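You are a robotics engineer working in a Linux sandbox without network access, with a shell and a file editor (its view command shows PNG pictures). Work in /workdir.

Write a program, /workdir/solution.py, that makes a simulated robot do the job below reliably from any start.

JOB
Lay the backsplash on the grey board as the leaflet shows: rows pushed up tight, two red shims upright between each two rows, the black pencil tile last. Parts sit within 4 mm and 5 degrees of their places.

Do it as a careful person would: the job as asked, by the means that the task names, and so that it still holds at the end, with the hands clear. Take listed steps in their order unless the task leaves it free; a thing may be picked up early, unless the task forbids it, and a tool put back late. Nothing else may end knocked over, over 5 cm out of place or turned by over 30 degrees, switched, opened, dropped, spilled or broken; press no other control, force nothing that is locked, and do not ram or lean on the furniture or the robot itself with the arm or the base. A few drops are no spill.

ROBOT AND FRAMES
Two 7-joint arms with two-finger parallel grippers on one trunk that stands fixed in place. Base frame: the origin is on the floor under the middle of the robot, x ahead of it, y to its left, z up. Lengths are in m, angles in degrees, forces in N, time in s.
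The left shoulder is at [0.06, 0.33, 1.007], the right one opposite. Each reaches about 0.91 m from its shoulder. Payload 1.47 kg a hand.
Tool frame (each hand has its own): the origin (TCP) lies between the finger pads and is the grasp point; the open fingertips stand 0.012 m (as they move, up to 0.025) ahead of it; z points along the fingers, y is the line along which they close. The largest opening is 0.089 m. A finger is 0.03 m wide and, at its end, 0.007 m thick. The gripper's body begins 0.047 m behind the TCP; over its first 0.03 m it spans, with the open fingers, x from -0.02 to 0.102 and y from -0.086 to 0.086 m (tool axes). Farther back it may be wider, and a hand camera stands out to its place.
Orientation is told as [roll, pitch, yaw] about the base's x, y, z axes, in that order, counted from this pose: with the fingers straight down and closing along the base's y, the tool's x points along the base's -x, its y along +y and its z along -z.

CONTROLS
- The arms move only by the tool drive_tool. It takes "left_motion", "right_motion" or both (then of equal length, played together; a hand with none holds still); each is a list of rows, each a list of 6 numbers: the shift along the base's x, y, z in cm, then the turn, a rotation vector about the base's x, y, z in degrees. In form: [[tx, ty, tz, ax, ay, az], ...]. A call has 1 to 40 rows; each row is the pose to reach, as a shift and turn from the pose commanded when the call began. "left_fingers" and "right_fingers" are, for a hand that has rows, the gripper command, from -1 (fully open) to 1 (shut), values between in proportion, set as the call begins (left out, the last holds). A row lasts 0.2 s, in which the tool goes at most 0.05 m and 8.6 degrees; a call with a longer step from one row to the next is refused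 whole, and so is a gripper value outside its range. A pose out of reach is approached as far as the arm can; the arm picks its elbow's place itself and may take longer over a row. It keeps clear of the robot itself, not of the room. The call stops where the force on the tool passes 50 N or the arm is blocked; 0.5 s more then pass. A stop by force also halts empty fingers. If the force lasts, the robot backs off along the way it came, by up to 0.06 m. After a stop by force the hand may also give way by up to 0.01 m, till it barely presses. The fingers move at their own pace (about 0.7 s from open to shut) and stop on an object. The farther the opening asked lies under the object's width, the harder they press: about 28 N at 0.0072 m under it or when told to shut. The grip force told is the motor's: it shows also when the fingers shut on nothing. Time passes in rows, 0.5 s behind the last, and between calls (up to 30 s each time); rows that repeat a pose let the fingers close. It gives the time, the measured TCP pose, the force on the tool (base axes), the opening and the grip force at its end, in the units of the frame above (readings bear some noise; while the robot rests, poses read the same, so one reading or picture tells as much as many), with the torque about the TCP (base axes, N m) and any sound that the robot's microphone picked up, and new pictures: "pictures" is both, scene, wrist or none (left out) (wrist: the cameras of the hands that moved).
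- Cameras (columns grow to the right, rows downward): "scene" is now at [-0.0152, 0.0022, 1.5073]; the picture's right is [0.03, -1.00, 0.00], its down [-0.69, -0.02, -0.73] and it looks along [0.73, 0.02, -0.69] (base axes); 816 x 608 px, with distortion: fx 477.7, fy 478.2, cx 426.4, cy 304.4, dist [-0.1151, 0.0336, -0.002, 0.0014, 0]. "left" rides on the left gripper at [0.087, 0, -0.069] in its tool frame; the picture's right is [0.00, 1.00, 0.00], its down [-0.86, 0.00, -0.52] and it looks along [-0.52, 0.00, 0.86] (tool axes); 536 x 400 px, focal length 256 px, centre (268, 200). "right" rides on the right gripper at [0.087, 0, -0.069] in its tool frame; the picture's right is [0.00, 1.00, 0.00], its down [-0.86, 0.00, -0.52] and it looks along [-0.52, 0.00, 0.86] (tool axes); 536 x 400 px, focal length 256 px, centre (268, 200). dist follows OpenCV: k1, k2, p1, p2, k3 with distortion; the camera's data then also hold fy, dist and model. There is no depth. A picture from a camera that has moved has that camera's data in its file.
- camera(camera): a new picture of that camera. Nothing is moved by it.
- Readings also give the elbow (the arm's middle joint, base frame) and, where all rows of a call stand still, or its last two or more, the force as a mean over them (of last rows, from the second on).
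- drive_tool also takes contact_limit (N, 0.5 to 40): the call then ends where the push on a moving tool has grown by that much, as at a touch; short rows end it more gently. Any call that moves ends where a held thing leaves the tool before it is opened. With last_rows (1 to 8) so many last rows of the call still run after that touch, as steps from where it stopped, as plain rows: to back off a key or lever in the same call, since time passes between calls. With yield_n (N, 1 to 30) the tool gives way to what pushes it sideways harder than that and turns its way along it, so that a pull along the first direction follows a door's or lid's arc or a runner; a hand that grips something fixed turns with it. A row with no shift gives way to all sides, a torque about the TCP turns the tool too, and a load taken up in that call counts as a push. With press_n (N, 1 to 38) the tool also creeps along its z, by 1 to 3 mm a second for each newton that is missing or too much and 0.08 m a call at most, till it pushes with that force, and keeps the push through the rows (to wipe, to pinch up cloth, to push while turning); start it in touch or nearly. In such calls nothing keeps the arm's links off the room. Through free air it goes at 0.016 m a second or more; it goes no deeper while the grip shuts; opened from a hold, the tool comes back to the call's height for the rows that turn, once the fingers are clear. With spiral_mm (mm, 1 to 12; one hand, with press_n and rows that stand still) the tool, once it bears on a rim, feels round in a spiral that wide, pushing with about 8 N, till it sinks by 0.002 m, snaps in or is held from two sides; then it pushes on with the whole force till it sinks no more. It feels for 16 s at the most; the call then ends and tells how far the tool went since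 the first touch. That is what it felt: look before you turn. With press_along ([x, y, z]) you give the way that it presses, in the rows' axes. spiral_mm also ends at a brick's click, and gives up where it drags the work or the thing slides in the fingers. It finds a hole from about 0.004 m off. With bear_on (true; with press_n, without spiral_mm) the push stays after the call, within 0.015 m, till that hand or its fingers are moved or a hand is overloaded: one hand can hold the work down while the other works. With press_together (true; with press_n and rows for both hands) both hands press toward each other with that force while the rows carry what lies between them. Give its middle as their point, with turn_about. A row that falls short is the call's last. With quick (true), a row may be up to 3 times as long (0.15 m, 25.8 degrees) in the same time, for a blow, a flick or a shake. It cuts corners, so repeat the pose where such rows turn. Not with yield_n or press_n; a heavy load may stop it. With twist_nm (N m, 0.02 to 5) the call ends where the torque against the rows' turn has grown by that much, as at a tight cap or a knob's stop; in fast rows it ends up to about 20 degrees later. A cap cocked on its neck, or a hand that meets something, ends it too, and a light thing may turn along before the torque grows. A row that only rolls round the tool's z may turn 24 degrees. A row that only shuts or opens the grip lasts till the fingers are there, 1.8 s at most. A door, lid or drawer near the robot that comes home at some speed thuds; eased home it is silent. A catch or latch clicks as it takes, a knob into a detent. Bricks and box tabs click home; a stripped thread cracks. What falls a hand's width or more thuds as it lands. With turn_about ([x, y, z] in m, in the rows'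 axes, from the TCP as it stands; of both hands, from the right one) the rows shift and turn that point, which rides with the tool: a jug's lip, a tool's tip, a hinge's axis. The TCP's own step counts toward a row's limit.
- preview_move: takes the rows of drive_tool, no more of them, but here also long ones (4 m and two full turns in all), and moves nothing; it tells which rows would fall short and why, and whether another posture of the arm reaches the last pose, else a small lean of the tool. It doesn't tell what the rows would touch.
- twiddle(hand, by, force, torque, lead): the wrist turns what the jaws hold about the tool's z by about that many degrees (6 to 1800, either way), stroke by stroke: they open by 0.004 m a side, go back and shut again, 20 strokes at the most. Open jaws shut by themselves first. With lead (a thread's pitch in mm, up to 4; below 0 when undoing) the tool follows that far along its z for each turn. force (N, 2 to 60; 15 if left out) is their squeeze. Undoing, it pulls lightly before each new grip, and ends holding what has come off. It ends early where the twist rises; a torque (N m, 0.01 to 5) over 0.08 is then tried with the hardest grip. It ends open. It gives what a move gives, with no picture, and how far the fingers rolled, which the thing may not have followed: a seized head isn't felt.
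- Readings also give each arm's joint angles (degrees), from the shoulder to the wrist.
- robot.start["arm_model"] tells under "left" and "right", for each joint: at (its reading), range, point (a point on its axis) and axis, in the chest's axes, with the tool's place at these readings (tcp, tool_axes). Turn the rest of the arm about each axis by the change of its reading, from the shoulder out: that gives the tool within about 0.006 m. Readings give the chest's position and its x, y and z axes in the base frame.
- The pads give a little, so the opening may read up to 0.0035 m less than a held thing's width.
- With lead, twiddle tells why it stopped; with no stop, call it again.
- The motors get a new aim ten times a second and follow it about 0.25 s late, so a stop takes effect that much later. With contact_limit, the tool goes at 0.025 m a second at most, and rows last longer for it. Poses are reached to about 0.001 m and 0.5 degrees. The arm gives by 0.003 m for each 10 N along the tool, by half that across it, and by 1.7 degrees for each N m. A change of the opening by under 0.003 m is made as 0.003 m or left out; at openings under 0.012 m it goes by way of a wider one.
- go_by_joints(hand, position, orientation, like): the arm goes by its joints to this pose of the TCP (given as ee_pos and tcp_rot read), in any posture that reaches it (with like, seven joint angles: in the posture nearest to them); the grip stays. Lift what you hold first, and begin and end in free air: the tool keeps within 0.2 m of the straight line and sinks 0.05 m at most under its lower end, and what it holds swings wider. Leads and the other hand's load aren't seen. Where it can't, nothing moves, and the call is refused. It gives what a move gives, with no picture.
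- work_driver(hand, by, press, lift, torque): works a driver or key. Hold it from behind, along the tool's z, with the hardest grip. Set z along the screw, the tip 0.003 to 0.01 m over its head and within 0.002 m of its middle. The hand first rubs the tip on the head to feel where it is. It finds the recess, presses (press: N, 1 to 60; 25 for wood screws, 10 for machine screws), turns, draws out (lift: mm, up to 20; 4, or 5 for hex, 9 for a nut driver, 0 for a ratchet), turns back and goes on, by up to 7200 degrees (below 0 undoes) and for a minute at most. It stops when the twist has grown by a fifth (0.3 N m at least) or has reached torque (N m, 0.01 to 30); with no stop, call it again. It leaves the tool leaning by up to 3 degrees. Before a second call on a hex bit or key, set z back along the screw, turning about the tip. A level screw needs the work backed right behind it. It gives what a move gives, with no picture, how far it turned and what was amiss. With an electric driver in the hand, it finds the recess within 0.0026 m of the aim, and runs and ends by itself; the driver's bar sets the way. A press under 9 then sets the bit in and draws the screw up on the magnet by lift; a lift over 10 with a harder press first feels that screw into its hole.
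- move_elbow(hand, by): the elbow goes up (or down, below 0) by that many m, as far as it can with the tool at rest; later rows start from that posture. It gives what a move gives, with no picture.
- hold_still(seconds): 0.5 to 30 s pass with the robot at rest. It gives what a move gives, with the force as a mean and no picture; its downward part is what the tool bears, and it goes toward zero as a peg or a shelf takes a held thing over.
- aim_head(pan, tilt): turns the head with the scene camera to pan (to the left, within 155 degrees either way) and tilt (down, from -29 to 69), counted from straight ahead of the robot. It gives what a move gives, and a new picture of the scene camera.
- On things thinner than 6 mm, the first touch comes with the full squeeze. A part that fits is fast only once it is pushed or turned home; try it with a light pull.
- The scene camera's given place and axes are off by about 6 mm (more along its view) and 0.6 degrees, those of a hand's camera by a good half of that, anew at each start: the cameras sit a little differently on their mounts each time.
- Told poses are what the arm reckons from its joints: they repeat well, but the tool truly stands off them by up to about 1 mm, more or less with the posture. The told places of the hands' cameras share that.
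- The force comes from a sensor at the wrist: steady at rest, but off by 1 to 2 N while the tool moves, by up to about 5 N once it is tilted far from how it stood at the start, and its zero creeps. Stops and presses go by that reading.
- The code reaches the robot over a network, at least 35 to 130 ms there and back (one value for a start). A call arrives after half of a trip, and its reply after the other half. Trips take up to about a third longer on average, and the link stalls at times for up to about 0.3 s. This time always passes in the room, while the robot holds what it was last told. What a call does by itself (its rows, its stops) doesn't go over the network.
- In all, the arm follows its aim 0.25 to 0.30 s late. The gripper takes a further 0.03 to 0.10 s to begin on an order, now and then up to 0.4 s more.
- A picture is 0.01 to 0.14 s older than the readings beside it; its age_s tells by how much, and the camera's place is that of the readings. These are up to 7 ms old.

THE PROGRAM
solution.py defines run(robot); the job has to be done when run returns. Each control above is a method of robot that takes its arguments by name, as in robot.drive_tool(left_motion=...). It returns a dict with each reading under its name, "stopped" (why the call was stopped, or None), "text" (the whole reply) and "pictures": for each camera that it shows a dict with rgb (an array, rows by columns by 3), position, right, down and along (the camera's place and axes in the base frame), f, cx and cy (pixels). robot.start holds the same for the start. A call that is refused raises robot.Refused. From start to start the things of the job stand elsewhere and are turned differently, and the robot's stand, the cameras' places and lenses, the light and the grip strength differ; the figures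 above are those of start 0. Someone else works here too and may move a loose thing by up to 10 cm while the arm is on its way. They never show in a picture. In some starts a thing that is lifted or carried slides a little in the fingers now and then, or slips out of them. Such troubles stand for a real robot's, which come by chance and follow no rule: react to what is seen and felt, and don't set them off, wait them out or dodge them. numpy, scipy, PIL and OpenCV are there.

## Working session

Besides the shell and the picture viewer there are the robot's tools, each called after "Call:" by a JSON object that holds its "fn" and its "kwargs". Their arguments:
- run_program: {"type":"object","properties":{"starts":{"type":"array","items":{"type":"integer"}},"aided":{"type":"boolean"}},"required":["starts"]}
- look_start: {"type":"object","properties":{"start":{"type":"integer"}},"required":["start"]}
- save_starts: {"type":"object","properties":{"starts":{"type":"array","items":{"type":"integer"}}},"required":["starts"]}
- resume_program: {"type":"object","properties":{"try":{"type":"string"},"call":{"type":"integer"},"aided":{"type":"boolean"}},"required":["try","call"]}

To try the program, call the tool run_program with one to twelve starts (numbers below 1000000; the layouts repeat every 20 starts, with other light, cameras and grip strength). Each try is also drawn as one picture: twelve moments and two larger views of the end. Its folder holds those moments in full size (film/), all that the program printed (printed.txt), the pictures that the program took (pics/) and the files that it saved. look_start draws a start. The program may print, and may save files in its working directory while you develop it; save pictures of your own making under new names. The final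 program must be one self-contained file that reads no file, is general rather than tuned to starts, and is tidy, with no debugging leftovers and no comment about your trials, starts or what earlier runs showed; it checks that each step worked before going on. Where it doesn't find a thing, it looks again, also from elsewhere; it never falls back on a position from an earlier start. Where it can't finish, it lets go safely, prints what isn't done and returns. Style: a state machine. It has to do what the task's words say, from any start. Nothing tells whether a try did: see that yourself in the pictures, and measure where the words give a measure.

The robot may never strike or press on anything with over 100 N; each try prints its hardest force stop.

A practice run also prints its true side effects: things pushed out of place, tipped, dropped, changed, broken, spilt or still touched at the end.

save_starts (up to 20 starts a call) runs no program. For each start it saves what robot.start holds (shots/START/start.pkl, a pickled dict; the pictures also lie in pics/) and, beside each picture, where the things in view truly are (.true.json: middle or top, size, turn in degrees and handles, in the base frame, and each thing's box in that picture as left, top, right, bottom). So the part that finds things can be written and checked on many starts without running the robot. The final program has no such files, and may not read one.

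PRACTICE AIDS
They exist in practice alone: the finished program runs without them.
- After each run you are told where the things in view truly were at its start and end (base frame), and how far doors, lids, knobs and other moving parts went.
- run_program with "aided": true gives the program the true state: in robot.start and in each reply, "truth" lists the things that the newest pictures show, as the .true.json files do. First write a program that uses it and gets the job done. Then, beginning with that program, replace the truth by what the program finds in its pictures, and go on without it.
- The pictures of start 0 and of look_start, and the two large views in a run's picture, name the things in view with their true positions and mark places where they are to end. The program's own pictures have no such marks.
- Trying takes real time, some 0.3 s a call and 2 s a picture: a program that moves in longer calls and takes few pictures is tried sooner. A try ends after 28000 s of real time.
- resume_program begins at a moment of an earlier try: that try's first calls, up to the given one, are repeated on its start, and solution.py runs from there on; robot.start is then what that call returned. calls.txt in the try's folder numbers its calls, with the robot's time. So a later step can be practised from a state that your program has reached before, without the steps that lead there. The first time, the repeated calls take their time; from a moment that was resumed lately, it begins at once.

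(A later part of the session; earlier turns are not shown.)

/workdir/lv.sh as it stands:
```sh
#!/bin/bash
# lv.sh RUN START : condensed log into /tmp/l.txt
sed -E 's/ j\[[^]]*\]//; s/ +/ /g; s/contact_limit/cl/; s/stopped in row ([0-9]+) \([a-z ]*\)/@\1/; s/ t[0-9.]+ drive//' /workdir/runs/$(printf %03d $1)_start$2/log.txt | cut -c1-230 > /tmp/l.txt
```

```bash
cd /workdir && cat src/d_bench.py; cat seg.sh; grep RACK runs/037_*/log.txt
```

```text
# ------------------------------------------------------------------------------------------------------ bench

FINGER_GAP = 0.011            # a row is laid this far from the one before it, which leaves room for a finger
SHIM_PLAY = 0.003             # a shim goes into a gap this much wider than itself, where it cannot topple
LARGE_ERRORS = (0.004, 0.0027, 5.0)          # along u, along v and in yaw
SPAN_U, SPAN_V = (-0.07, 0.36), (-0.62, 0.62)
LEAST_ROOM, AMPLE_ROOM = FINGER_THICKNESS + 0.0035, FINGER_THICKNESS + 0.011
# The corners of the hand camera and of the gripper's body, in the tool's frame.
HAND_CORNERS = np.array([(x, sign * y, z) for sign in (-1, 1) for x, y, z in
                         ((0.105, 0.03, -0.045), (0.115, 0.03, -0.09), (0.02, 0.08, -0.047), (-0.02, 0.08, -0.047))])


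@dataclass(eq=False)
class Slot:
    """A part's place in the pattern.  The part is first set down slack farther from the near batten."""
    kind: Kind
    row: int
    u: float
    v: float
    slack: float = 0.0
    part: Part = None
    pushed_to: float = None
    checked: bool = False
    corrections: int = 0

    @property
    def at_end(self):
        return abs(self.v) + self.kind.size[0] / 2 > SHIM_V

    @property
    def backed(self):
        """Whether something stops the part when it is pushed: the batten, a shim or, for the pencil, the last row."""
        return self.row == 0 or self.at_end

    def fill(self, part, pushed_to=None):
        self.part, self.pushed_to, self.checked = part, pushed_to, False

    def __str__(self):
        return f"{self.kind.name} of row {self.row + 1} at {self.v * 1000:+.0f} mm"


def pattern():
    """The slots row by row, in the order of the work; the pencil tile makes a row of its own."""
    rows, edge = [], 0.0
    for row, tiles in enumerate((*ROWS, ((PENCIL, 0.0),))):
        slots = []
        for kind, v in tiles:
            slot = Slot(kind, row, row * PITCH - JOINT * (kind is PENCIL) + kind.size[1] / 2, v)
            slot.u += 0.0 if slot.backed else row * SPARE
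            slot.slack = edge + FINGER_GAP + kind.size[1] / 2 - slot.u
            slots.append(slot)
        edge = max(slot.u + slot.kind.size[1] / 2 for slot in slots)
        if 0 < row < len(ROWS):
            slots += [Slot(SHIM, row, row * PITCH - JOINT / 2, v, SHIM_PLAY / 2) for v in (SHIM_V, -SHIM_V)]
        rows.append(slots)
    return rows


class Bench:
    """What is known of the bench: the board, the racks, the loose parts, the filled slots and the failed grips."""

    def __init__(self, board):
        self.board = board
        self.rows = pattern()
        self.slots = [slot for row in self.rows for slot in row]
        self.loose, self.racks = [], {}
        self.found, self.doubted, self.failed_grips, self.drawn_from = [], [], [], []

    # -- what stands where

    @property
    def table(self):
        return self.board.origin[2] - BOARD.size[2]

    @property
    def parts(self):
        return self.loose + [slot.part for slot in self.slots if slot.part]

    def block(self, u, v, length, width, height):
        """A fixed thing that stands on the table."""
        middle = self.board.outward((u, v, height / 2 - BOARD.size[2]))
        return Part(middle, self.board.axes, Kind("fixture", None, (length, width, height), None))

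    @property
    def things(self):
        """The table, the board with its battens, the racks and the parts."""
        (length, width, height), wide = BOARD.size, BATTEN_WIDTH
        battens = [self.block((length - wide) / 2, sign * (width + wide) / 2, length + wide, wide,
                              height + BATTEN_HEIGHT) for sign in (-1, 1)]
        battens.append(self.block(-wide / 2, 0, wide, width, height + BATTEN_HEIGHT))
        flats = [self.block(0, 0, 2.0, 2.0, 0), self.block(length / 2, 0, length, width, height)]
        return flats + battens + list(self.racks.values()) + self.parts

    def floor(self, point):
        """The height of the highest thing under a point."""
        return max(thing.top for thing in self.things if thing.distance(point) < 0)

    def over_board(self, point):
        return self.block(BOARD.size[0] / 2, 0, *BOARD.size).distance(point) < 0

    def over_rack(self, point):
        return any(rack.distance(point) < 0 for rack in self.racks.values())

    def in_groove(self, part):
        return part.kind in (SHIM, EDGEWISE_SHIM) and self.over_rack(part.origin)

    def rack_beside(self, point):
        """The rack on the same side of the board as a point, or None."""
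        return self.racks.get(np.sign(self.board.inward(point)[1]))

    def standing_shim(self, point):
        """A shim that stands along the rows at a point: in a rack, on the board or on the table."""
        floor = self.table + RACK_FLOOR * self.over_rack(point) + BOARD.size[2] * self.over_board(point)
        return Part(point, spin(self.board.yaw + 90), SHIM).resting_on(floor)

    def vacancy(self, near):
        """A point on top of the rack on the side of another point where there is room for a shim, or None."""
        rack, sign = self.rack_beside(near), np.sign(self.board.inward(near)[1])
        if not rack:
            return None
        points = (rack.outward((0, sign * way * (RACK[1] / 2 - 0.02), RACK[2] / 2)) for way in (-1, 0, 1))
        shims = [part for part in self.loose if part.kind.colour == "red" and self.over_rack(part.origin)]
        return next((point for point in points if all(shim.distance(point) > 0.035 for shim in shims)), None)

    def missing(self):
        """The kinds of which fewer parts are known than the pattern asks for."""
        short = Counter(slot.kind.name for slot in self.slots) - Counter(part.kind.name for part in self.parts)
        return [kind for kind in (*TILES, SHIM) if short[kind.name]]

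    def strayed(self, part):
        """Whether a loose part has toppled or rests on another thing; a shim may first wait for room in the rack."""
        if part.kind in TILES or part.kind is FLAT_SHIM and self.vacancy(part.origin) is None:
            return part.top > self.table + part.kind.size[2] + 0.003
        if part.kind is EDGEWISE_SHIM:
            return all(other.distance(part.origin) > 0.045 for other in self.loose if other.kind is SHIM)
        return part.kind is not SHIM or self.over_board(part.origin)

    def stuck(self, part):
        """Whether a part cannot be drawn along: it is in a groove, lies tilted, or has stayed put at an earlier try."""
        stayed = any(np.linalg.norm(point - part.origin) < 0.005 for point in self.drawn_from)
        return stayed or self.in_groove(part) or abs(part.axes[2, 2]) < 0.95

    def confirmed(self, part):
        """Take note of a doubt about a part; tells whether a search has just borne it out after the same doubt."""
        again = any(np.linalg.norm(point - part.origin) < 0.008 for point in self.doubted)
        self.doubted.append(part.origin)
        return again and part in self.found

    def admit(self, part):
        """Take note of a part that was found; if it lies all but in a place that is due, it counts as laid."""
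        row = min(slot.row for slot in self.slots if not slot.part)
        slots = [slot for slot in self.rows[row] if not slot.part and slot.kind is part.kind and self.fits(slot, part)]
        if slots:
            self.place(slots[0], part)
        else:
            self.loose.append(part)
            self.found.append(part)

    def place(self, slot, part):
        """Take note of a part in its slot; a tile is yet to be pushed, unless a later row stands behind it."""
        slot.fill(part, None if slot.kind is SHIM or self.open_behind(slot) else 0.0)

    def line_up(self):
        """Take note that the pencil tile has pushed the tiles of the last row into one line."""
        tiles = [slot for slot in self.rows[-2] if slot.kind is not SHIM]
        for slot in tiles:
            slot.u = min(other.u for other in tiles)

    # -- the pattern

    def target(self, slot, off_u=0.0, off_v=0.0):
        """The slot's part as it is to lie, or off that place by some amount."""
        return Part(self.board.outward((slot.u + off_u, slot.v + off_v, slot.kind.size[2] / 2)),
                    spin(self.board.yaw + 90), slot.kind)

    def error(self, slot, part=None):
        """How far a part, or else the slot's own, is from the slot's place: along u, along v and in yaw."""
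        part = part or slot.part
        u, v, _ = self.board.inward(part.origin)
        return u - slot.u, v - slot.v, wrap(part.yaw - self.board.yaw - 90, slot.kind.turn)

    def residue(self, slot):
        """The error of a laid part, less what a push is still to remove.

        A slight overlap with a neighbour is an error of measurement; with a larger one the part rests on it.
        Once a later row stands behind a part, only large errors count.
        """
        u, v, yaw = self.error(slot)
        low, high = self.lane(slot)
        within = np.clip(v, min(low - slot.v, 0), max(high - slot.v, 0))
        v = within if abs(v - within) < 0.002 else v
        errors = np.array([0, v, 0] if slot.pushed_to is None else [u - slot.pushed_to, v, yaw])
        return errors if self.open_behind(slot) else errors * (abs(errors) > LARGE_ERRORS)

    def in_place(self, slot):
        """Whether a part is pushed up and within tolerance; the tiles fix the yaw of a shim, so its lean counts."""
        u, v, angle = self.error(slot)
        if slot.kind is SHIM:
            angle = np.degrees(np.arccos(min(slot.part.axes[2, 2], 1)))
        return (slot.kind is SHIM or slot.pushed_to == 0) and all(np.abs([u, v, angle]) <= TOLERANCE)

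    def fits(self, slot, part):
        """Whether a part lies on the board so near a slot's place that a push or a shift brings it there."""
        u, v, yaw = self.error(slot, part)
        least = -0.006 if slot.kind is SHIM else 2 * self.aim(slot) - SHIM_PLAY
        return least < u < 0.015 and abs(v) < 0.01 and abs(yaw) < 6 and part.top < self.target(slot).top + 0.002

    def aim(self, slot):
        """How far short of its place a tile is to be pushed for now: it leaves a gap until its shim is in."""
        waiting = any(other.kind is SHIM and not other.part and abs(other.v - slot.v) < slot.kind.size[0] / 2
                      for other in self.rows[slot.row])
        return SHIM_PLAY if waiting else 0.0

    def open_behind(self, slot):
        return not any(other.part for other in self.slots if other.row > slot.row)

    def lane(self, slot):
        """The range of v within which a slot's tile fits between the battens and its laid neighbours."""
        low, high = -BOARD.size[1] / 2, BOARD.size[1] / 2
        for other in self.rows[slot.row]:
            if other.part and other is not slot and other.kind is not SHIM and slot.kind is not SHIM:
                v = self.board.inward(other.part.origin)[1]
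                if other.v > slot.v:
                    high = min(high, v - other.part.half[0])
                else:
                    low = max(low, v + other.part.half[0])
        return low + slot.kind.size[0] / 2, high - slot.kind.size[0] / 2

    # -- room for the hand

    def clearance(self, points, apart_from=None):
        """Distances, seen from above, of some points from all that rises above them; fingers thicken farther up."""
        distances = [np.ones(points.shape[:-1])]
        for thing in self.things:
            rise = thing.top - points[..., 2]
            if thing is not apart_from and rise.max() > 0.002:
                bulge = np.interp(rise, (0.0076, 0.008, 0.036, 0.045), (0, 0.007, 0.007, 0.016))
                distances.append(np.where(rise > 0.002, thing.distance(points) - bulge, 1))
        return np.min(distances, 0)

    def room(self, part, tips):
        """The free width beside a part, on its worse side, for fingertips that go down to a frame."""
        if any(np.linalg.norm(tips.origin - failed.origin) < 0.006 and abs(tips.axes[:, 1] @ failed.axes[:, 1]) > 0.98
               for failed in self.failed_grips):
            return 0.0
        if part.kind is SHIM and self.in_groove(part):
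            gaps = [other.distance(tips.origin) for other in self.loose if other is not part and self.in_groove(other)]
            return AMPLE_ROOM if min(gaps, default=1.0) > FINGER_WIDTH / 2 + 0.002 else 0.0
        along, widths = np.linspace(-1, 1, 13) * (FINGER_WIDTH / 2 + 0.002), np.arange(0, AMPLE_ROOM, 0.0005)
        sides = np.array([lattice(along, sign * (part.half[1] + widths)) for sign in (-1, 1)])
        free = self.clearance(tips.outward(sides), part).min((0, 1)) > 0
        return AMPLE_ROOM if free.all() else widths[free.argmin()]

    def hand_is_clear(self, pose):
        """Whether the hand stays above all things, and in front of the leaflet, which leans back behind the board."""
        corners = frame_of(pose).outward(HAND_CORNERS)
        u, v, h = self.board.inward(corners).T
        if np.any((u > 0.335 + 0.6 * h) & (abs(v) < 0.27)):
            return False
        return h.min() > SHIM.size[2] + 0.005 or self.clearance(corners - 0.005 * UP).min() > 0

    def free_spots(self, kind, yaw, sign, span_v):
        """A part laid at spots on one side of the table: first those with ample room, and of these the nearest."""
        us, vs = np.arange(0.21, kind.size[0] / 2 - 0.011, -0.015), sign * np.arange(*span_v, 0.015)
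        spots = [Part(point, spin(yaw), kind).resting_on(self.table)
                 for point in self.board.outward(lattice(us, vs)).reshape(-1, 3)]
        rooms = self.clearance(np.array([spot.footprint for spot in spots])).min((1, 2))
        ways = np.linalg.norm([spot.origin - self.board.outward((0.13, 0, 0)) for spot in spots], axis=1)
        return [spots[k] for k in np.argsort(ways / 50 - np.minimum(rooms, 0.035))]
#!/bin/bash
# seg.sh RUN START FROM TO [all]
cd /workdir; ./lv.sh $1 $2; a=$(grep -n "#$3 " /tmp/l.txt | head -1 | cut -d: -f1); b=$(grep -n "#$4 " /tmp/l.txt | head -1| cut -d: -f1); [ -z "$b" ] && b='$'
if [ -n "$5" ]; then sed -n "${a},${b}p" /tmp/l.txt; else sed -n "${a},${b}p" /tmp/l.txt | grep -v "^ #.* n[0-9]* .*w0.0[0-9]* $"; fi | grep -v "^CHOOSE" | grep -v "^ check .* tile" | grep -v "^CHECK" | sed 's/\[None\]//; s/uvh//' | cut -c1-200
runs/037_start60/log.txt:READ_RACK [shim of row 3 at +110 mm]
runs/037_start60/log.txt:  RACK -354 m0.95 | TRUE 
runs/037_start60/log.txt:READ_RACK [shim of row 3 at +110 mm]
runs/037_start60/log.txt:  RACK edge 293 m0.96 ; 227 m0.95 | TRUE [296. 294.   6.] t90
runs/037_start60/log.txt:READ_RACK [shim of row 4 at -110 mm]
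runs/037_start60/log.txt:  RACK  | TRUE 
runs/037_start61/log.txt:READ_RACK [shim of row 3 at -110 mm]
runs/037_start61/log.txt:  RACK -354 m0.96 | TRUE [ 324. -304.   -9.] t90
runs/037_start61/log.txt:READ_RACK [None]
runs/037_start61/log.txt:  RACK -354 m0.98 | TRUE [ 327. -291.   -9.] t90
runs/037_start61/log.txt:READ_RACK [None]
runs/037_start61/log.txt:  RACK -354 m0.98 | TRUE [ 327. -291.   -9.] t90
runs/037_start61/log.txt:READ_RACK [None]
runs/037_start61/log.txt:  RACK -354 m0.99 | TRUE [ 327. -291.   -9.] t90
runs/037_start61/log.txt:READ_RACK [None]
runs/037_start61/log.txt:  RACK -354 m0.98 | TRUE [ 327. -291.   -9.] t90
runs/037_start61/log.txt:READ_RACK [None]
runs/037_start61/log.txt:  RACK -354 m0.96 | TRUE [ 327. -291.   -9.] t90
runs/037_start61/log.txt:READ_RACK [None]
runs/037_start61/log.txt:  RACK -354 m0.95 | TRUE [ 327. -291.   -9.] t90
runs/037_start61/log.txt:READ_RACK [None]
runs/037_start61/log.txt:  RACK -354 m0.98 | TRUE [ 327. -291.   -9.] t90
runs/037_start61/log.txt:READ_RACK [None]
runs/037_start61/log.txt:  RACK -354 m0.95 | TRUE [ 327. -291.   -9.] t90
runs/037_start61/log.txt:READ_RACK [None]
runs/037_start61/log.txt:  RACK -354 m0.97 | TRUE [ 327. -291.   -9.] t90
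runs/037_start61/log.txt:READ_RACK [None]
runs/037_start61/log.txt:  RACK -354 m0.92 | TRUE [ 327. -291.   -9.] t90
runs/037_start61/log.txt:READ_RACK [None]
runs/037_start61/log.txt:  RACK -354 m0.96 | TRUE [ 327. -291.   -9.] t90
runs/037_start61/log.txt:READ_RACK [None]
runs/037_start61/log.txt:  RACK -354 m0.98 | TRUE [ 327. -291.   -9.] t90
runs/037_start61/log.txt:READ_RACK [None]
runs/037_start61/log.txt:  RACK -354 m0.97 | TRUE [ 327. -291.   -9.] t90
runs/037_start61/log.txt:READ_RACK [None]
runs/037_start61/log.txt:  RACK -354 m0.96 | TRUE [ 327. -291.   -9.] t90
runs/037_start61/log.txt:READ_RACK [None]
runs/037_start61/log.txt:  RACK -354 m0.99 | TRUE [ 327. -291.   -9.] t90
runs/037_start61/log.txt:READ_RACK [None]
runs/037_start61/log.txt:  RACK -354 m0.97 | TRUE [ 327. -291.   -9.] t90
runs/037_start61/log.txt:READ_RACK [None]
runs/037_start61/log.txt:  RACK -354 m0.95 | TRUE [ 327. -291.   -9.] t90
runs/037_start61/log.txt:READ_RACK [None]
runs/037_start61/log.txt:  RACK -354 m0.98 | TRUE [ 327. -291.   -9.] t90
runs/037_start61/log.txt:READ_RACK [None]
runs/037_start61/log.txt:  RACK -354 m0.97 | TRUE [ 327. -291.   -9.] t90
runs/037_start61/log.txt:READ_RACK [None]
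runs/037_start61/log.txt:  RACK -354 m0.96 | TRUE [ 327. -291.   -9.] t90
runs/037_start61/log.txt:READ_RACK [None]
runs/037_start61/log.txt:  RACK -354 m0.97 | TRUE [ 327. -291.   -9.] t90
runs/037_start61/log.txt:READ_RACK [None]
runs/037_start61/log.txt:  RACK -354 m0.95 | TRUE [ 327. -291.   -9.] t90
runs/037_start61/log.txt:READ_RACK [None]
runs/037_start61/log.txt:  RACK -354 m0.94 | TRUE [ 327. -291.   -9.] t90
runs/037_start61/log.txt:READ_RACK [None]
runs/037_start61/log.txt:  RACK -354 m0.97 | TRUE [ 327. -291.   -9.] t90
runs/037_start61/log.txt:READ_RACK [None]
runs/037_start61/log.txt:  RACK -354 m0.98 | TRUE [ 327. -291.   -9.] t90
runs/037_start61/log.txt:READ_RACK [None]
runs/037_start61/log.txt:  RACK -354 m0.96 | TRUE [ 327. -291.   -9.] t90
runs/037_start61/log.txt:READ_RACK [None]
runs/037_start61/log.txt:  RACK -354 m0.94 | TRUE [ 327. -291.   -9.] t90
runs/037_start61/log.txt:READ_RACK [None]
runs/037_start61/log.txt:  RACK -354 m0.97 | TRUE [ 327. -291.   -9.] t90
runs/037_start61/log.txt:READ_RACK [None]
runs/037_start61/log.txt:  RACK -354 m0.96 | TRUE [ 327. -291.   -9.] t90
runs/037_start62/log.txt:READ_RACK [shim of row 2 at +110 mm]
runs/037_start62/log.txt:  RACK 290 m0.99 ; 352 m0.96 ; edge 254 m0.82 | TRUE [295. 352.  13.] t0 ; [294. 290.  13.] t3
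runs/037_start62/log.txt:READ_RACK [shim of row 2 at +110 mm]
runs/037_start62/log.txt:  RACK 290 m0.96 ; edge 254 m0.82 | TRUE [333. 358.  -9.] t90 ; [294. 290.  13.] t3
runs/037_start62/log.txt:READ_RACK [shim of row 3 at -110 mm]
runs/037_start62/log.txt:  RACK -329 m0.98 ; -354 m0.74 | TRUE [ 295. -329.   13.] t1
runs/037_start62/log.txt:READ_RACK [shim of row 3 at +110 mm]
runs/037_start62/log.txt:  RACK edge 241 m0.99 ; edge 322 m0.94 | TRUE [295. 320.   6.] t90
runs/037_start62/log.txt:READ_RACK [shim of row 3 at +110 mm]
runs/037_start62/log.txt:  RACK edge -368 m1.00 | TRUE 
runs/037_start62/log.txt:READ_RACK [None]
runs/037_start62/log.txt:  RACK edge -367 m1.00 | TRUE 
runs/037_start73/log.txt:READ_RACK [shim of row 2 at -110 mm]
runs/037_start73/log.txt:  RACK -352 m1.00 ; edge -243 m1.00 ; -290 m0.95 | TRUE [ 294. -244.    6.] t90 ; [ 294. -292.   13.] t0
runs/037_start73/log.txt:READ_RACK [shim of row 2 at +110 mm]
runs/037_start73/log.txt:  RACK 352 m0.98 ; edge 249 m0.93 ; 292 m0.92 | TRUE [295. 351.  13.] t0 ; [295. 290.  13.] t0
runs/037_start73/log.txt:READ_RACK [shim of row 3 at +110 mm]
runs/037_start73/log.txt:  RACK 357 m1.00 ; edge 317 m0.73 | TRUE [295. 356.  13.] t1
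runs/037_start73/log.txt:READ_RACK [None]
runs/037_start73/log.txt:  RACK  | TRUE 
runs/037_start73/log.txt:READ_RACK [shim of row 3 at -110 mm]
runs/037_start73/log.txt:  RACK -328 m0.95 ; -357 m0.80 | TRUE [ 295. -329.   13.] t5
runs/037_start73/log.txt:READ_RACK [shim of row 4 at +110 mm]
runs/037_start73/log.txt:  RACK edge 251 m0.99 | TRUE 
```

```bash
cd /workdir && cat src/z_dev.py; cat src/a_model.py
```

```text
# ================================================================================== development logging only
import time as _time, traceback as _tb
np.set_printoptions(precision=4, suppress=True, linewidth=200)
_LOG = open("log.txt", "w")
def _p(*a):
    _LOG.write(" ".join(map(str, a)) + "\n"); _LOG.flush()
_J = []
def _pp(part):
    b = _J[0].bench.board
    e = Rotation.from_matrix(b.axes.T @ part.axes).as_euler("xyz", degrees=True)
    return "%s uvh %s rpy %s m%.2f" % (part.kind.name, (b.inward(part.origin) * 1000).round(1), e.round(1), part.match)
class _Robot:
    def __init__(s, r):
        s._r = r; s.start = r.start; s.Refused = r.Refused; s.n = 0; s.t = 0; s.truth = []
    def __getattr__(s, name):
        f = getattr(s._r, name)
        def g(**k):
            s.n += 1
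            r = f(**k); s.t = r.get("t", s.t)
            side = k.get("hand") or ("left" if "left_motion" in k else "right" if "right_motion" in k else None)
            if side:
                b = _J[0].bench.board if _J[0].bench else Frame(np.zeros(3), np.eye(3))
                _p("   #%d t%.1f %s %s n%d uvh%s rot%s F%s w%.4f j%s %s %s" % (
                    s.n, s.t, name[:5], side[0], len(k.get(side + "_motion", [])), (b.inward(r[side + "_ee_pos"]) * 1000).round(1),
                    np.array(r[side + "_tcp_rot"]).round(1), np.array(r[side + "_ft_force"]).round(1), r[side + "_grip_width"],
                    np.array(r[side + "_joint angles"]).round().astype(int),
                    " ".join("%s=%s" % (a, k[a]) for a in ("contact_limit", "press_n") if a in k) + (" PIC" if r.get("pictures") else ""), (r["stopped"] or "").replace("the force on the tool changed by as much as was asked","TOUCH").split("; the commanded")[0][:150]))
            else:
                _p("   #%d %s" % (s.n, name))
            if r.get("pictures") and r.get("truth"):
                s.truth = r["truth"]["things"] if isinstance(r["truth"], dict) else r["truth"]
                if side and _J[0].bench:
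                    for t in s.truth:
                        if np.linalg.norm(np.array(t["centre"][:2]) - r[side + "_ee_pos"][:2]) < 0.035:
                            _p("        TRUE", t["name"], (b.inward(t["centre"]) * 1000).round(1), t["yaw"], "tilt", t["tilt"])
            return r
        return g
import pickle as _pk
_REC = {"views": {}, "fits": []}
_vinit, _refine = View.__init__, refine
def _vi(self, picture, mount=np.zeros(6), grey=None, hidden=()):
    _vinit(self, picture, mount, grey, hidden)
    self.n = _J[0].robot.n
    _REC["views"][self.n] = dict(pos=np.array(picture["position"]), mount=mount, grey=grey, hidden=hidden, truth=_J[0].robot.truth)
View.__init__ = _vi
def refine(views, part, freedom=FLAT, reach=0.008, above=-np.inf, start=(0,) * 6):
    r = _refine(views, part, freedom, reach, above, start)
    _REC["fits"].append(dict(views=[v.n for v in views], origin=part.origin, axes=part.axes, kind=part.kind.name, freedom=freedom, reach=reach, above=above, out=(r.origin, r.axes, r.match), state=_J[0].now))
    return r
def _truth():
    b = _J[0].bench.board
    return "; ".join("%s %s y%.0f t%.1f" % (t["name"], (b.inward(t["centre"]) * 1000).round(1), t["yaw"], t["tilt"]) for t in _J[0].robot.truth
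                     if _J[0]._near is not None and np.linalg.norm(np.array(t["centre"][:2]) - _J[0]._near[:2]) < 0.045)
def _wrap_state(name):
    f = getattr(Job, name)
    def g(self):
        t0 = _time.process_time(); self.now = name
        _p("%s [%s]" % (name.upper(), self.slot))
        try:
            r = f(self)
        except (Setback, self.robot.Refused) as e:
            _p("  SETBACK", e); _EV.append("%d:%s:%s" % (self.robot.n, name, str(e)[:60])); raise
        if name == "calibrate":
            _p("  board", self.bench.board.origin, self.bench.board.yaw, [a.mount * 1000 for a in self.arms], self.head_mount * 1000)
        if name == "survey":
            for p in self.bench.loose: _p("  loose", _pp(p))
        if name == "read_rack":
            rk = self.bench.rack_beside(self.part.origin); self._near = None
            _p("  RACK", " ; ".join(("edge " if p.kind is EDGEWISE_SHIM else "") + "%.0f m%.2f" % (self.bench.board.inward(p.origin)[1] * 1000, p.match) for p in self.bench.loose if self.bench.in_groove(p) and rk.distance(p.origin) < 0),
               "| TRUE", " ; ".join("%s t%.0f" % ((self.bench.board.inward(t["centre"]) * 1000).round(), t["tilt"]) for t in self.robot.truth if "shim" in t["name"] and rk.distance(np.array(t["centre"])) < 0.05))
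        if name == "approach": _p("  seen", _pp(self.part), self.plan and (self.plan.arm.side, self.plan.pose[3:].round(1), self.plan.room))
        if name in ("inspect", "push") and self.slot.part: _p("  laid", _pp(self.slot.part), "err", (np.array(self.bench.error(self.slot)) * (1000, 1000, 1)).round(1))
        if name == "check":
            for s in self.bench.slots:
                if s.part: _p("  check", _pp(s.part), "err", (np.array(self.bench.error(s)) * (1000, 1000, 1)).round(1))
        if name in ("free", "shift", "centre", "park", "stand_up", "turn_over") or name == "seek" and r is State.SURVEY: _EV.append("%d:%s" % (self.robot.n, name.upper()))
        dt = _time.process_time() - t0
        if dt > 1.5: _p("  cpu %.1f" % dt)
        return r
    setattr(Job, name, g)
_EV = []
for _s in State:
    if _s is not State.DONE: _wrap_state(_s.name.lower())
_examine = Job.examine
def _ex(self, point, kinds):
    n0 = self.robot.n; known = [(p.origin, p.axes, p.kind.name, p.kind.size) for p in self.bench.parts]
    r = _examine(self, point, kinds); self._near = r.origin if r else point
    _REC.setdefault("examined", []).append(dict(views=[n for n in _REC["views"] if n > n0], point=point, kinds=[k.name for k in kinds], known=known,
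        racks={k: (p.origin, p.axes) for k, p in self.bench.racks.items()}, out=r and (r.origin, r.axes, r.kind.name, r.kind.size, r.match)))
    _p("  examined", (self.bench.board.inward(point) * 1000).round(), "->", r and (_pp(r), r.kind.size), "| TRUE", _truth())
    return r
Job.examine = _ex
# test of the recoveries: open the fingers at a random point of some carries
_DROP = dict(DROPS)
_bring = Job.bring
def _br(self, *waypoints):
    arm, kind = self.arm, self.held.kind
    if self.now == "carry" and kind is SHIM and self.bench.over_rack(arm.pose[:3]) and not self._dropped.get(self.slot) and self._rng.random() < _DROP.get("rack", 0):
        self._dropped[self.slot] = 1; b = self.bench; rack = b.rack_beside(arm.pose[:3])
        here = rack.inward(arm.pose[:3])[1]; vs = [rack.inward(p.origin)[1] - here for p in b.loose if b.in_groove(p) and rack.distance(p.origin) < 0]
        d = min(vs, key=abs) if vs else -np.sign(here) * 0.07; way = b.board.axes[:, 1] * np.sign(d); mode = self._rng.choice(["tip", "shove", "both"])
        length = abs(d) - 0.028 + self._rng.uniform(0, 0.045) * (mode != "tip")
        length = min(length, 0.066 - here * np.sign(d) - 0.028 * sum(np.sign(v) == np.sign(d) for v in vs))
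        p0 = raised(arm.pose, 0.001); arm.creep(p0, shifted(p0, way * max(length, 0.001)), step=0.004)
        if mode != "shove":
            back = self._rng.uniform(0.022, 0.04); up = raised(arm.pose, 0.03)
            p1 = shifted(raised(arm.pose, 0.004), -way * back) + (0, 0, 0, 0, 0, 0); p1[4] = 42
            centre = shifted(raised(arm.pose, 0.007), -way * back)[:3] + frame_of(arm.pose).axes @ self.held.origin
            p1 = shifted(p1, centre - frame_of(p1).outward(self.held.origin))
            arm.glide(up, raised(p1, 0.03)); arm.feel(p1, step=0.002)
        arm.set_fingers(0.026); arm.glide(raised(arm.pose, 0.04))
        raise Setback("TEST rack " + mode)
    if self.now == "carry" and self._dropped.get(self.slot, 0) < _DROP.get("times", 1) and self._rng.random() < _DROP.get(kind.colour, _DROP.get("tile", 0)):
        self._dropped[self.slot] = self._dropped.get(self.slot, 0) + 1
        z = max(waypoints[-1][2], arm.pose[2] + 0.04); path = [at_height(p, z) for p in (arm.pose, *waypoints)]
        s = np.cumsum([0] + [np.linalg.norm((b - a)[:3]) + 1e-6 for a, b in zip(path, path[1:])])
        at = lambda d: np.array([np.interp(d, s, c) for c in np.array(path).T])
        d = s[-1] * self._rng.uniform(-0.1, 1.05) if "late" not in _DROP else s[-1] - self._rng.uniform(0, _DROP["late"]); d = min(max(d, 0), s[-1])
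        arm.glide(*[p for p, k in zip(path, s) if k < d], at(d))
        step = min(0.02, 6 / (1e-6 + max(np.linalg.norm((at(d + 0.001 * k + 0.001) - at(d + 0.001 * k))[3:]) for k in range(60)) / 0.001))
        arm.drive([at(d + step * k * ("late" not in _DROP)) for k in (1, 2, 3)], opening=arm.opening + 0.02)
        raise Setback("TEST drop of " + kind.name)
    return _bring(self, *waypoints)
Job.bring = _br
_survey = Job.survey
def _sv(self):
    global TO_UPEND
    r = _survey(self)
    if not hasattr(self, "_flipped"):
        self._flipped = True
        for p in self.bench.loose:
            if p.kind in TILES[3 * ("halves" in _DROP):6] and self._rng.random() < _DROP.get("flip", 0):
                p.kind = p.kind._replace(name="flip me"); TO_UPEND += (p.kind,)
    return r
Job.survey = _sv
def run(robot):
    r = _Robot(robot); j = Job(r); _J.append(j)
    j._dropped = {}; j._rng = np.random.default_rng(int(np.sum(robot.start["pictures"]["scene"]["rgb"], dtype=np.int64)))
    import builtins
    globals()["print"] = lambda *a: None if str(a[0]).startswith("Setback") else builtins.print(*a)
    try:
        j.run()
    except Exception:
        _p(_tb.format_exc()); print(_tb.format_exc())
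    if j.bench: _REC["board"] = (j.bench.board.origin, j.bench.board.axes)
    _pk.dump(_REC, open("rec.pkl", "wb"))
    _p("EVENTS", " | ".join(_EV))
    print("calls", r.n, "t", r.t, "setbacks", j.setbacks)
"""Lay the backsplash sample on the grey board with two arms.

The head camera finds the board and the parts.  Each hand camera is calibrated on the board's screws and then
measures every part before the grip and after the release.  A row is laid a finger's width from the one before it,
two shims go into that gap, and the row is pushed up tight and measured.  The pencil tile comes last.

A part that was moved or has slipped from the fingers is searched for and looked at from three sides.  If it lies
askew or in the way, it is first put down on a free spot of the table.  From there a fallen shim goes back into a
rack, and an upturned tile is turned over.

Lengths are in metres, angles in degrees.  Board coordinates: u runs away from the inner face of the near batten,
v to the left of the board's middle, h upward from the grey face.
"""
from collections import Counter, namedtuple
from dataclasses import dataclass, replace
from enum import Enum, auto
from functools import partial
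from itertools import cycle, product

import cv2
import numpy as np
from scipy.optimize import least_squares
from scipy.spatial.transform import Rotation

# ---------------------------------------------------------------------------------------------------- the kit

# How a part's colour shows: the height down to which the sides have it, the doubt in that height, the radius of the
# upper edges, and the width of the bare rim around it.
Glaze = namedtuple("Glaze", "foot doubt radius rim")
# size: length, width, height.  turn: the angle after which the outline is the same again.
# depth: how far below the upper face the fingertips go.
Kind = namedtuple("Kind", "name colour size glaze turn depth", defaults=(180, 0.0075))

FULL, HALF = (0.105, 0.050, 0.010), (0.050, 0.050, 0.010)
GLAZES = {"white": Glaze(0.0095, 0.003, 0.001, 0.0),
          "green": Glaze(0.0055, 0.003, 0.001, 0.0),
          "blue": Glaze(0.0065, 0.003, 0.0025, 0.0)}
WHITE, GREEN, BLUE = (Kind(f"{c} tile", c, FULL, glaze) for c, glaze in GLAZES.items())
WHITE_HALF, GREEN_HALF, BLUE_HALF = (Kind(f"{c} half tile", c, HALF, glaze, 90) for c, glaze in GLAZES.items())
PENCIL = Kind("pencil tile", "black", (0.269, 0.016, 0.016), Glaze(0.004, 0.004, 0.006, 0.001), depth=0.0125)
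TILES = (WHITE, GREEN, BLUE, WHITE_HALF, GREEN_HALF, BLUE_HALF, PENCIL)
UPTURNED = tuple(kind._replace(name="upturned tile", colour="bare", glaze=Glaze(0.008, 0.003, 0.0, 0.0))
                 for kind in (WHITE, WHITE_HALF))
BOARD = Kind("board", "grey", (0.275, 0.271, 0.011), Glaze(0.011, 0.0, 0.0, 0.0))

# A shim is shaped like a U and stands on its legs.  When it lies flat, its first axis points to the legs' ends.
SHIM = Kind("shim", "red", (0.026, 0.0042, 0.040), Glaze(0.0, 0.0, 0.0, 0.0), depth=0.018)
FLAT_SHIM = SHIM._replace(size=(0.040, 0.026, 0.0042), depth=0.0035)
EDGEWISE_SHIM = SHIM._replace(size=(0.0042, 0.040, 0.026), depth=0.0075)
TO_UPEND = (FLAT_SHIM, *UPTURNED)
CORNERS = np.array(list(product((-1, 1), repeat=3)))
SHIM_BLOCKS = np.array([CORNERS * (0.004, 0.0021, 0.020) + (-0.009, 0, 0),
                        CORNERS * (0.004, 0.0021, 0.020) + (0.009, 0, 0),
                        CORNERS * (0.013, 0.0021, 0.007) + (0, 0, 0.013)])

# The leaflet's rows, from the near batten on: each tile with the v of its middle.
ROWS = (((WHITE, 0.0825), (GREEN, -0.0275), (BLUE_HALF, -0.110)),
        ((GREEN_HALF, 0.110), (WHITE, 0.0275), (WHITE, -0.0825)),
        ((BLUE, 0.0825), (WHITE, -0.0275), (GREEN_HALF, -0.110)),
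        ((WHITE_HALF, 0.110), (BLUE, 0.0275), (WHITE, -0.0825)))
SHIM_V = 0.110
JOINT = SHIM.size[1]
PITCH = FULL[1] + JOINT
SPARE = 0.0006                # the leaflet's joints are wider than a shim; a tile that no shim backs keeps this of each
TOLERANCE = (0.004, 0.004, 5.0)          # along u, along v and in yaw

BOARD_HEIGHT = 0.751          # nominal; each hand feels for the true height
BATTEN_WIDTH, BATTEN_HEIGHT = 0.018, 0.008
SCREWS = np.array([(u, v, 0.0085) for u in (-0.009, 0.130, 0.2605) for v in (-0.1445, 0.1445)])
RACK, RACK_FLOOR, GROOVE = (0.030, 0.164, 0.014), 0.004, 0.005

UP = np.array([0.0, 0.0, 1.0])


def spin(angle, axis="z"):
    return Rotation.from_euler(axis, angle, degrees=True).as_matrix()


def wrap(angle, period):
    return (angle + period / 2) % period - period / 2


def lattice(first, second, third=0.0):
    """Points (first[i], second[j], third) as an array of rows and columns."""
    return np.stack(np.broadcast_arrays(np.asarray(first)[:, None], np.asarray(second)[None, :], third), -1)


@dataclass(eq=False)
class Frame:
    """A place and three axes (the columns of a matrix)."""
    origin: np.ndarray
    axes: np.ndarray

    def outward(self, local):
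        return np.asarray(local) @ self.axes.T + self.origin

    def inward(self, points):
        return (np.asarray(points) - self.origin) @ self.axes

    @property
    def yaw(self):
        return np.degrees(np.arctan2(self.axes[1, 0], self.axes[0, 0]))


@dataclass(eq=False)
class Part(Frame):
    """A part of the kit, with the origin in its middle; match tells how well the pictures bore it out."""
    kind: Kind
    match: float = 0.9

    @property
    def half(self):
        return np.array(self.kind.size) / 2

    @property
    def top(self):
        """The height of the highest corner."""
        return self.origin[2] + abs(self.axes[2]) @ self.half

    @property
    def footprint(self):
        """Points all over the part, a little above its underside."""
        along, across = np.linspace(-1, 1, 21) * self.half[0], np.linspace(-1, 1, 7) * self.half[1]
        return self.outward(lattice(along, across, 0.004 - self.half[2]))

    def distance(self, points):
        """Distance of points from the part's outline seen from above; negative inside."""
        flat = np.array(points, float)
        flat[..., 2] = self.origin[2]
        beyond = np.abs(self.inward(flat)[..., :2]) - self.half[:2]
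        return np.linalg.norm(np.maximum(beyond, 0), axis=-1) + np.minimum(beyond.max(-1), 0)

    def resting_on(self, floor):
        """The same part, level on a floor."""
        return replace(self, origin=np.append(self.origin[:2], floor + self.half[2]), axes=spin(self.yaw))


def as_it_lies(shim):
    """A shim in any attitude, described such that the fingers can take it from above by two edges that are level."""
    slopes = abs(shim.axes[2])
    if shim.axes[2, 2] > 0.9:
        return shim
    closing = 0 if slopes[0] < max(slopes[2], 0.2) else 2
    along, upward = sorted({0, 1, 2} - {closing}, key=lambda axis: slopes[axis])
    first, third = -shim.axes[:, along], shim.axes[:, upward] * np.sign(shim.axes[2, upward])
    size = tuple(SHIM.size[axis] for axis in (along, closing, upward))
    kind = FLAT_SHIM if size == FLAT_SHIM.size else SHIM._replace(size=size, depth=min(0.84 * size[2], 0.0075))
    return replace(shim, axes=np.column_stack([first, np.cross(third, first), third]), kind=kind)
```

```bash
cd /workdir && ./seg.sh 37 61 245 312 all; ls runs/037_start61/
```

```text
 #245 l n16 [-21.2 310. 268.8] rot[ 0.1 0.1 -179.6] F[0.7 0.2 0.4] w0.0701 
 #246 r n17 [ 293.6 -289.5 92.1] rot[ 0. 10. -179.9] F[-0.1 0.1 0.4] w0.0571 PIC 
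 TRUE tile shim [ 293.8 -290.5 12.6] -90.0 tilt 0
 seen shim  [ 295.4 -291.2 13. ] rpy [ 0. 0. 90.] m0.90 ('right', array([90.1, 0. , 0. ]), 0.018)
GRIP [shim of row 3 at -110 mm]
 #247 r n21 [ 295.2 -290.8 62.1] rot[ 0.1 0.1 -89.8] F[-0.2 0.2 0.3] w0.0156 
 #248 r n10 [ 295.4 -290.4 40.2] rot[ 0.1 0.1 -89.8] F[0. 0.3 0.5] w0.0156 cl=4.0 
 #249 r n4 [ 294.4 -291.4 40. ] rot[ -0.1 0.1 -89.9] F[-2.7 0.2 1.1] w0.0043 
CARRY [shim of row 3 at -110 mm]
 #250 r n10 [ 294.2 -323.6 40.7] rot[ -0.1 0.2 -89.9] F[-3.1 1.1 0.4] w0.0043 
 #251 r n12 [ 295.4 -310.8 71. ] rot[ 0.3 42.2 -89.9] F[-0.2 -0.8 2.8] w0.0043 
 #252 r n16 [ 295.7 -310.6 46. ] rot[ 0.4 42.1 -89.8] F[-0.2 -1.1 3.5] w0.0043 cl=3.0 @16: TOUCH
 #253 r n4 [ 295.7 -310.6 46. ] rot[ 0.4 42.1 -89.8] F[-0.2 -0.9 3.2] w0.0259 
 #254 r n3 [ 295.2 -311.1 85.1] rot[ 0.4 42.1 -89.8] F[-0.3 -1. 2.9] w0.0259 
 SETBACK TEST rack tip
RECOVER [shim of row 3 at -110 mm]
 #255 r n3 [ 295.8 -310.8 98.6] rot[ 0.4 42.1 -89.8] F[-0.3 -1. 2.8] w0.0259 
READ_RACK [shim of row 3 at -110 mm]
 #256 r n19 [ 278.9 -290.2 99.4] rot[ 0.1 27.9 -179.9] F[ 0.4 -0.2 0.6] w0.0883 PIC 
 #257 r n6 [ 199.1 -205.2 100.2] rot[ 0.5 28.1 -179.7] F[ 0.3 -0.3 0.5] w0.0883 PIC 
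 #258 r n8 [ 198.6 -375. 99.7] rot[ 0.4 28. -179.7] F[ 0.4 -0.1 0.5] w0.0883 PIC 
 RACK -354 m0.96 | TRUE [ 324. -304. -9.] t90
SEEK [shim of row 3 at -110 mm]
 #259 r n13 [ -21. -530.8 269. ] rot[ 0.4 0.2 -180. ] F[0.5 0.4 0.6] w0.0883 
 #260 t639.3 go_by r n0 [ -21.7 -529.9 268.2] rot[ 0.2 -0.2 179.8] F[0. 0.3 0.5] w0.0883 
 #261 camera
 #262 r n17 [ 309.1 -303.4 100.3] rot[ 0.1 27.9 -179.8] F[ 0.2 -0.2 0.6] w0.0883 PIC 
 TRUE tile shim [ 323.8 -303.5 -9.4] -180.0 tilt 90
 #263 r n6 [ 229.1 -218.9 100.2] rot[ 0.1 27.9 -179.8] F[ 0.6 -0.4 0.7] w0.0883 PIC 
 #264 r n8 [ 229.3 -389.1 100.2] rot[ 0.1 27.9 -179.8] F[0.4 0. 0.6] w0.0883 PIC 
 examined [ 324. -304. 0.] -> ('shim  [ 324.1 -304.5 -8.9] rpy [ 0. 0. 179.7] m0.79', (0.026, 0.04, 0.0042)) | TRUE tile shim [ 323.8 -303.5 -9.4] y-180 t90.0
APPROACH 
 #265 r n7 [ 334.1 -304.8 77.7] rot[ -0.1 0.1 179.9] F[-0.1 0.1 0.4] w0.0696 PIC 
 TRUE tile shim [ 323.8 -303.5 -9.4] -180.0 tilt 90
 seen shim  [ 323.9 -304.7 -8.9] rpy [ 0. 0. -179.7] m0.94 ('right', array([0.4, 0. , 0. ]), 0.018)
GRIP 
 #266 r n5 [ 333.9 -305.1 60.7] rot[ -0.1 0.1 -179.6] F[0. 0.1 0.5] w0.0504 
 #267 r n20 [ 333.9 -304.5 14. ] rot[ -0.1 0.2 -179.6] F[0. 0.2 0.6] w0.0504 cl=4.0 
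 #268 r n4 [ 334.5 -303.2 16.4] rot[ -0.3 0.1 -179.6] F[0. 0. 0.5] w0.0000 @3: the force on the tool passed its limit at 50 N (the readings are from after the stop)
 #269 r n4 [ 335.3 -303.5 16.4] rot[ -0.3 0.3 -179.5] F[0.4 0.7 3.1] w0.0000 
 SETBACK the fingers missed the shim
RECOVER 
 #270 r n4 [ 335.3 -303.5 16.3] rot[ -0.4 0.3 -179.5] F[-1.9 0.1 7.8] w0.0000 
 #271 r n5 [ 334.6 -304.8 68.7] rot[ -0.3 0.1 -179.6] F[ 0. -0.1 0.2] w0.0041 @3: the held thing left the tool
 SETBACK a part slipped from the right hand
RECOVER 
 #272 r n3 [ 333.9 -304.8 98.8] rot[ -0.3 0.2 -179.5] F[-0.1 0. 0.5] w0.0041 
READ_RACK 
 #273 r n7 [ 279.4 -289.6 100.2] rot[ 0. 28. -179.8] F[0.4 0.1 0.8] w0.0883 PIC 
 #274 r n6 [ 198.3 -204.8 100.1] rot[ 0. 28.1 -179.8] F[ 0.4 -0.4 0.7] w0.0883 PIC 
 #275 r n8 [ 198.9 -375.8 100. ] rot[ -0.1 28.2 -179.9] F[ 0.1 -0.4 0.7] w0.0883 PIC 
 RACK -354 m0.98 | TRUE [ 327. -291. -9.] t90
SEEK 
 #276 r n13 [ -21.2 -530.3 268.2] rot[ -0.4 0. 179.9] F[0.1 0. 0.7] w0.0883 
 #277 camera
 #278 r n17 [ 311.7 -289.9 100.4] rot[ 0. 27.9 -179.9] F[ 0.2 -0.5 0.8] w0.0883 PIC 
 TRUE tile shim [ 326.8 -290.5 -9.4] -180.0 tilt 90
 #279 r n6 [ 231.7 -205.7 100.3] rot[ -0.2 28.1 -180. ] F[ 0.4 -0.5 0.6] w0.0883 PIC 
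 #280 r n8 [ 232. -375.5 100.2] rot[ -0.2 28.1 180. ] F[ 0.4 -0.5 0.7] w0.0883 PIC 
 examined [ 327. -290. 0.] -> ('shim  [ 327.6 -290.9 -8.9] rpy [ 0. 0. 90.3] m0.92', (0.04, 0.026, 0.0042)) | TRUE tile shim [ 326.8 -290.5 -9.4] y-180 t90.0
APPROACH 
 #281 r n20 [ 328. -290.1 77.7] rot[ -0.3 0.2 -89.7] F[-0.1 0. 0.5] w0.0557 PIC 
 TRUE tile shim [ 326.8 -290.5 -9.4] -180.0 tilt 90
 seen shim  [ 327. -290.2 -8.9] rpy [ 0. 0. 90.5] m0.85 ('right', array([90.6, 10. , 0. ]), np.float64(0.0))
FREE 
 SETBACK a place is out of reach
RECOVER 
 #282 r n3 [ 328. -291.1 98.7] rot[ -0.3 0.3 -89.8] F[0.2 0. 0.4] w0.0557 
READ_RACK 
 #283 r n20 [ 278.8 -290.1 99.8] rot[ -0.3 28.2 -179.8] F[ 0.3 -0.5 0.7] w0.0883 PIC 
 #284 r n6 [ 198.7 -205.6 100.1] rot[ -0.3 28.2 -179.7] F[ 0.2 -0.4 0.6] w0.0883 PIC 
 #285 r n8 [ 198.1 -375.1 99.4] rot[ -0.3 28.2 -179.8] F[ 0.3 -0.3 0.7] w0.0883 PIC 
 RACK -354 m0.98 | TRUE [ 327. -291. -9.] t90
SEEK 
 #286 r n13 [ -21.9 -530.2 268. ] rot[ -0.3 0.1 -179.8] F[0. 0.1 0.4] w0.0883 
 #287 t704.5 go_by r n0 [ -21. -529.4 268.4] rot[ 0.2 -0.1 179.8] F[0. 0.1 0.4] w0.0883 
 #288 camera
 #289 r n17 [ 311.4 -290.1 99.8] rot[ 0.1 27.9 -179.8] F[ 0.2 -0.3 0.4] w0.0883 PIC 
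 TRUE tile shim [ 326.8 -290.5 -9.4] -180.0 tilt 90
 #290 r n6 [ 231. -206. 100.1] rot[ 0. 28. -179.9] F[ 0.3 -0.4 0.5] w0.0883 PIC 
 #291 r n8 [ 231.3 -376. 100.3] rot[ -0.1 28. -179.9] F[ 0.3 -0.3 0.5] w0.0883 PIC 
 examined [ 326. -290. 0.] -> ('shim  [ 327.3 -290.6 -8.9] rpy [ 0. 0. 90.7] m0.92', (0.04, 0.026, 0.0042)) | TRUE tile shim [ 326.8 -290.5 -9.4] y-180 t90.0
APPROACH 
 #292 r n19 [ 327.1 -290.8 79.5] rot[ 0. 10. -89.3] F[-0.1 -0.1 0.9] w0.0557 PIC 
 TRUE tile shim [ 326.8 -290.5 -9.4] -180.0 tilt 90
 seen shim  [ 326.8 -290.1 -8.9] rpy [ 0. 0. 90.7] m0.91 ('right', array([90.8, 10. , 0. ]), np.float64(0.0))
FREE 
GRIP 
 #293 r n5 [ 327.4 -289.8 34.1] rot[ 0. 10. -89.3] F[-0.2 -0.1 1.1] w0.0295 
 #294 r n24 [ 326.8 -289.7 28.8] rot[ 0. 9.9 -89.3] F[-0.3 0. 1.5] w0.0295 cl=4.0 @10: TOUCH
 SETBACK the fingers met something beside the shim
RECOVER 
 #295 r n4 [ 327.1 -290.1 98.5] rot[ 0. 10. -89.3] F[-0.2 0. 0.9] w0.0295 
READ_RACK 
 #296 r n19 [ 278.7 -290.4 100. ] rot[ -0.2 28.2 -179.7] F[ 0.2 -0.3 0.7] w0.0888 PIC 
 #297 r n6 [ 198.3 -205.3 100.1] rot[ -0.2 28.2 -179.7] F[ 0.3 -0.4 0.8] w0.0888 PIC 
 #298 r n8 [ 199.2 -375.5 99.6] rot[ -0.2 28.2 179.9] F[ 0.4 -0.3 0.6] w0.0888 PIC 
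 RACK -354 m0.99 | TRUE [ 327. -291. -9.] t90
SEEK 
 #299 r n13 [ -21.5 -530.2 268.9] rot[ -0.2 0.1 179.8] F[0.2 0.2 0.6] w0.0888 
 #300 camera
 #301 r n17 [ 311.6 -290.1 100. ] rot[ 0.1 27.9 -180. ] F[ 0.5 -0.1 0.7] w0.0888 PIC 
 TRUE tile shim [ 326.8 -290.5 -9.4] -180.0 tilt 90
 #302 r n6 [ 231. -205.4 100.3] rot[ 0. 28. -180.] F[ 0.4 -0.4 0.7] w0.0888 PIC 
 #303 r n8 [ 231.2 -375.4 100.6] rot[ 0. 28. 180.] F[ 0.3 -0.3 0.7] w0.0888 PIC 
 examined [ 326. -290. 0.] -> ('shim  [ 327.6 -290.7 -8.9] rpy [ 0. 0. 90.6] m0.91', (0.04, 0.026, 0.0042)) | TRUE tile shim [ 326.8 -290.5 -9.4] y-180 t90.0
APPROACH 
 #304 r n19 [ 327.7 -290.6 79.8] rot[ -0.1 10. -89.4] F[-0.2 -0.1 1.3] w0.0559 PIC 
 TRUE tile shim [ 326.8 -290.5 -9.4] -180.0 tilt 90
 seen shim  [ 326.9 -290.2 -8.9] rpy [ 0. 0. 90.3] m0.89 ('right', array([90.4, 10. , 0. ]), 0.0)
FREE 
GRIP 
 #305 r n5 [ 326.9 -290.1 34.3] rot[ -0.1 10. -89.5] F[-0.2 -0.2 1.2] w0.0300 
 #306 r n24 [ 327.7 -289.9 28.9] rot[ -0.2 10. -89.5] F[-0.2 -0.1 1.7] w0.0300 cl=4.0 @9: TOUCH
 SETBACK the fingers met something beside the shim
RECOVER 
 #307 r n4 [ 327.3 -289.8 98.8] rot[ -0.1 10. -89.4] F[-0.1 -0.1 1.1] w0.0300 
READ_RACK 
 #308 r n19 [ 278.9 -290.3 99.8] rot[ -0.1 27.8 180. ] F[ 0.3 -0.3 0.7] w0.0888 PIC 
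 #309 r n6 [ 198.6 -205.6 100. ] rot[ -0.1 27.9 179.9] F[ 0.5 -0.6 0.8] w0.0888 PIC 
 #310 r n8 [ 198.8 -375.9 99.7] rot[ -0.1 27.8 179.9] F[ 0.4 -0.2 0.9] w0.0888 PIC 
 RACK -354 m0.98 | TRUE [ 327. -291. -9.] t90
SEEK 
 #311 r n13 [ -21.4 -529.8 268.8] rot[ -0.2 0.2 -179.9] F[0.2 0. 0.6] w0.0888 
 #312 t773.1 go_by r n0 [ -21.3 -530.4 268.6] rot[ 0. 0. 179.9] F[ 0.1 -0.1 0.7] w0.0888 
calls.txt
film
film.png
log.txt
pics
printed.txt
rec.pkl
solution.py
```

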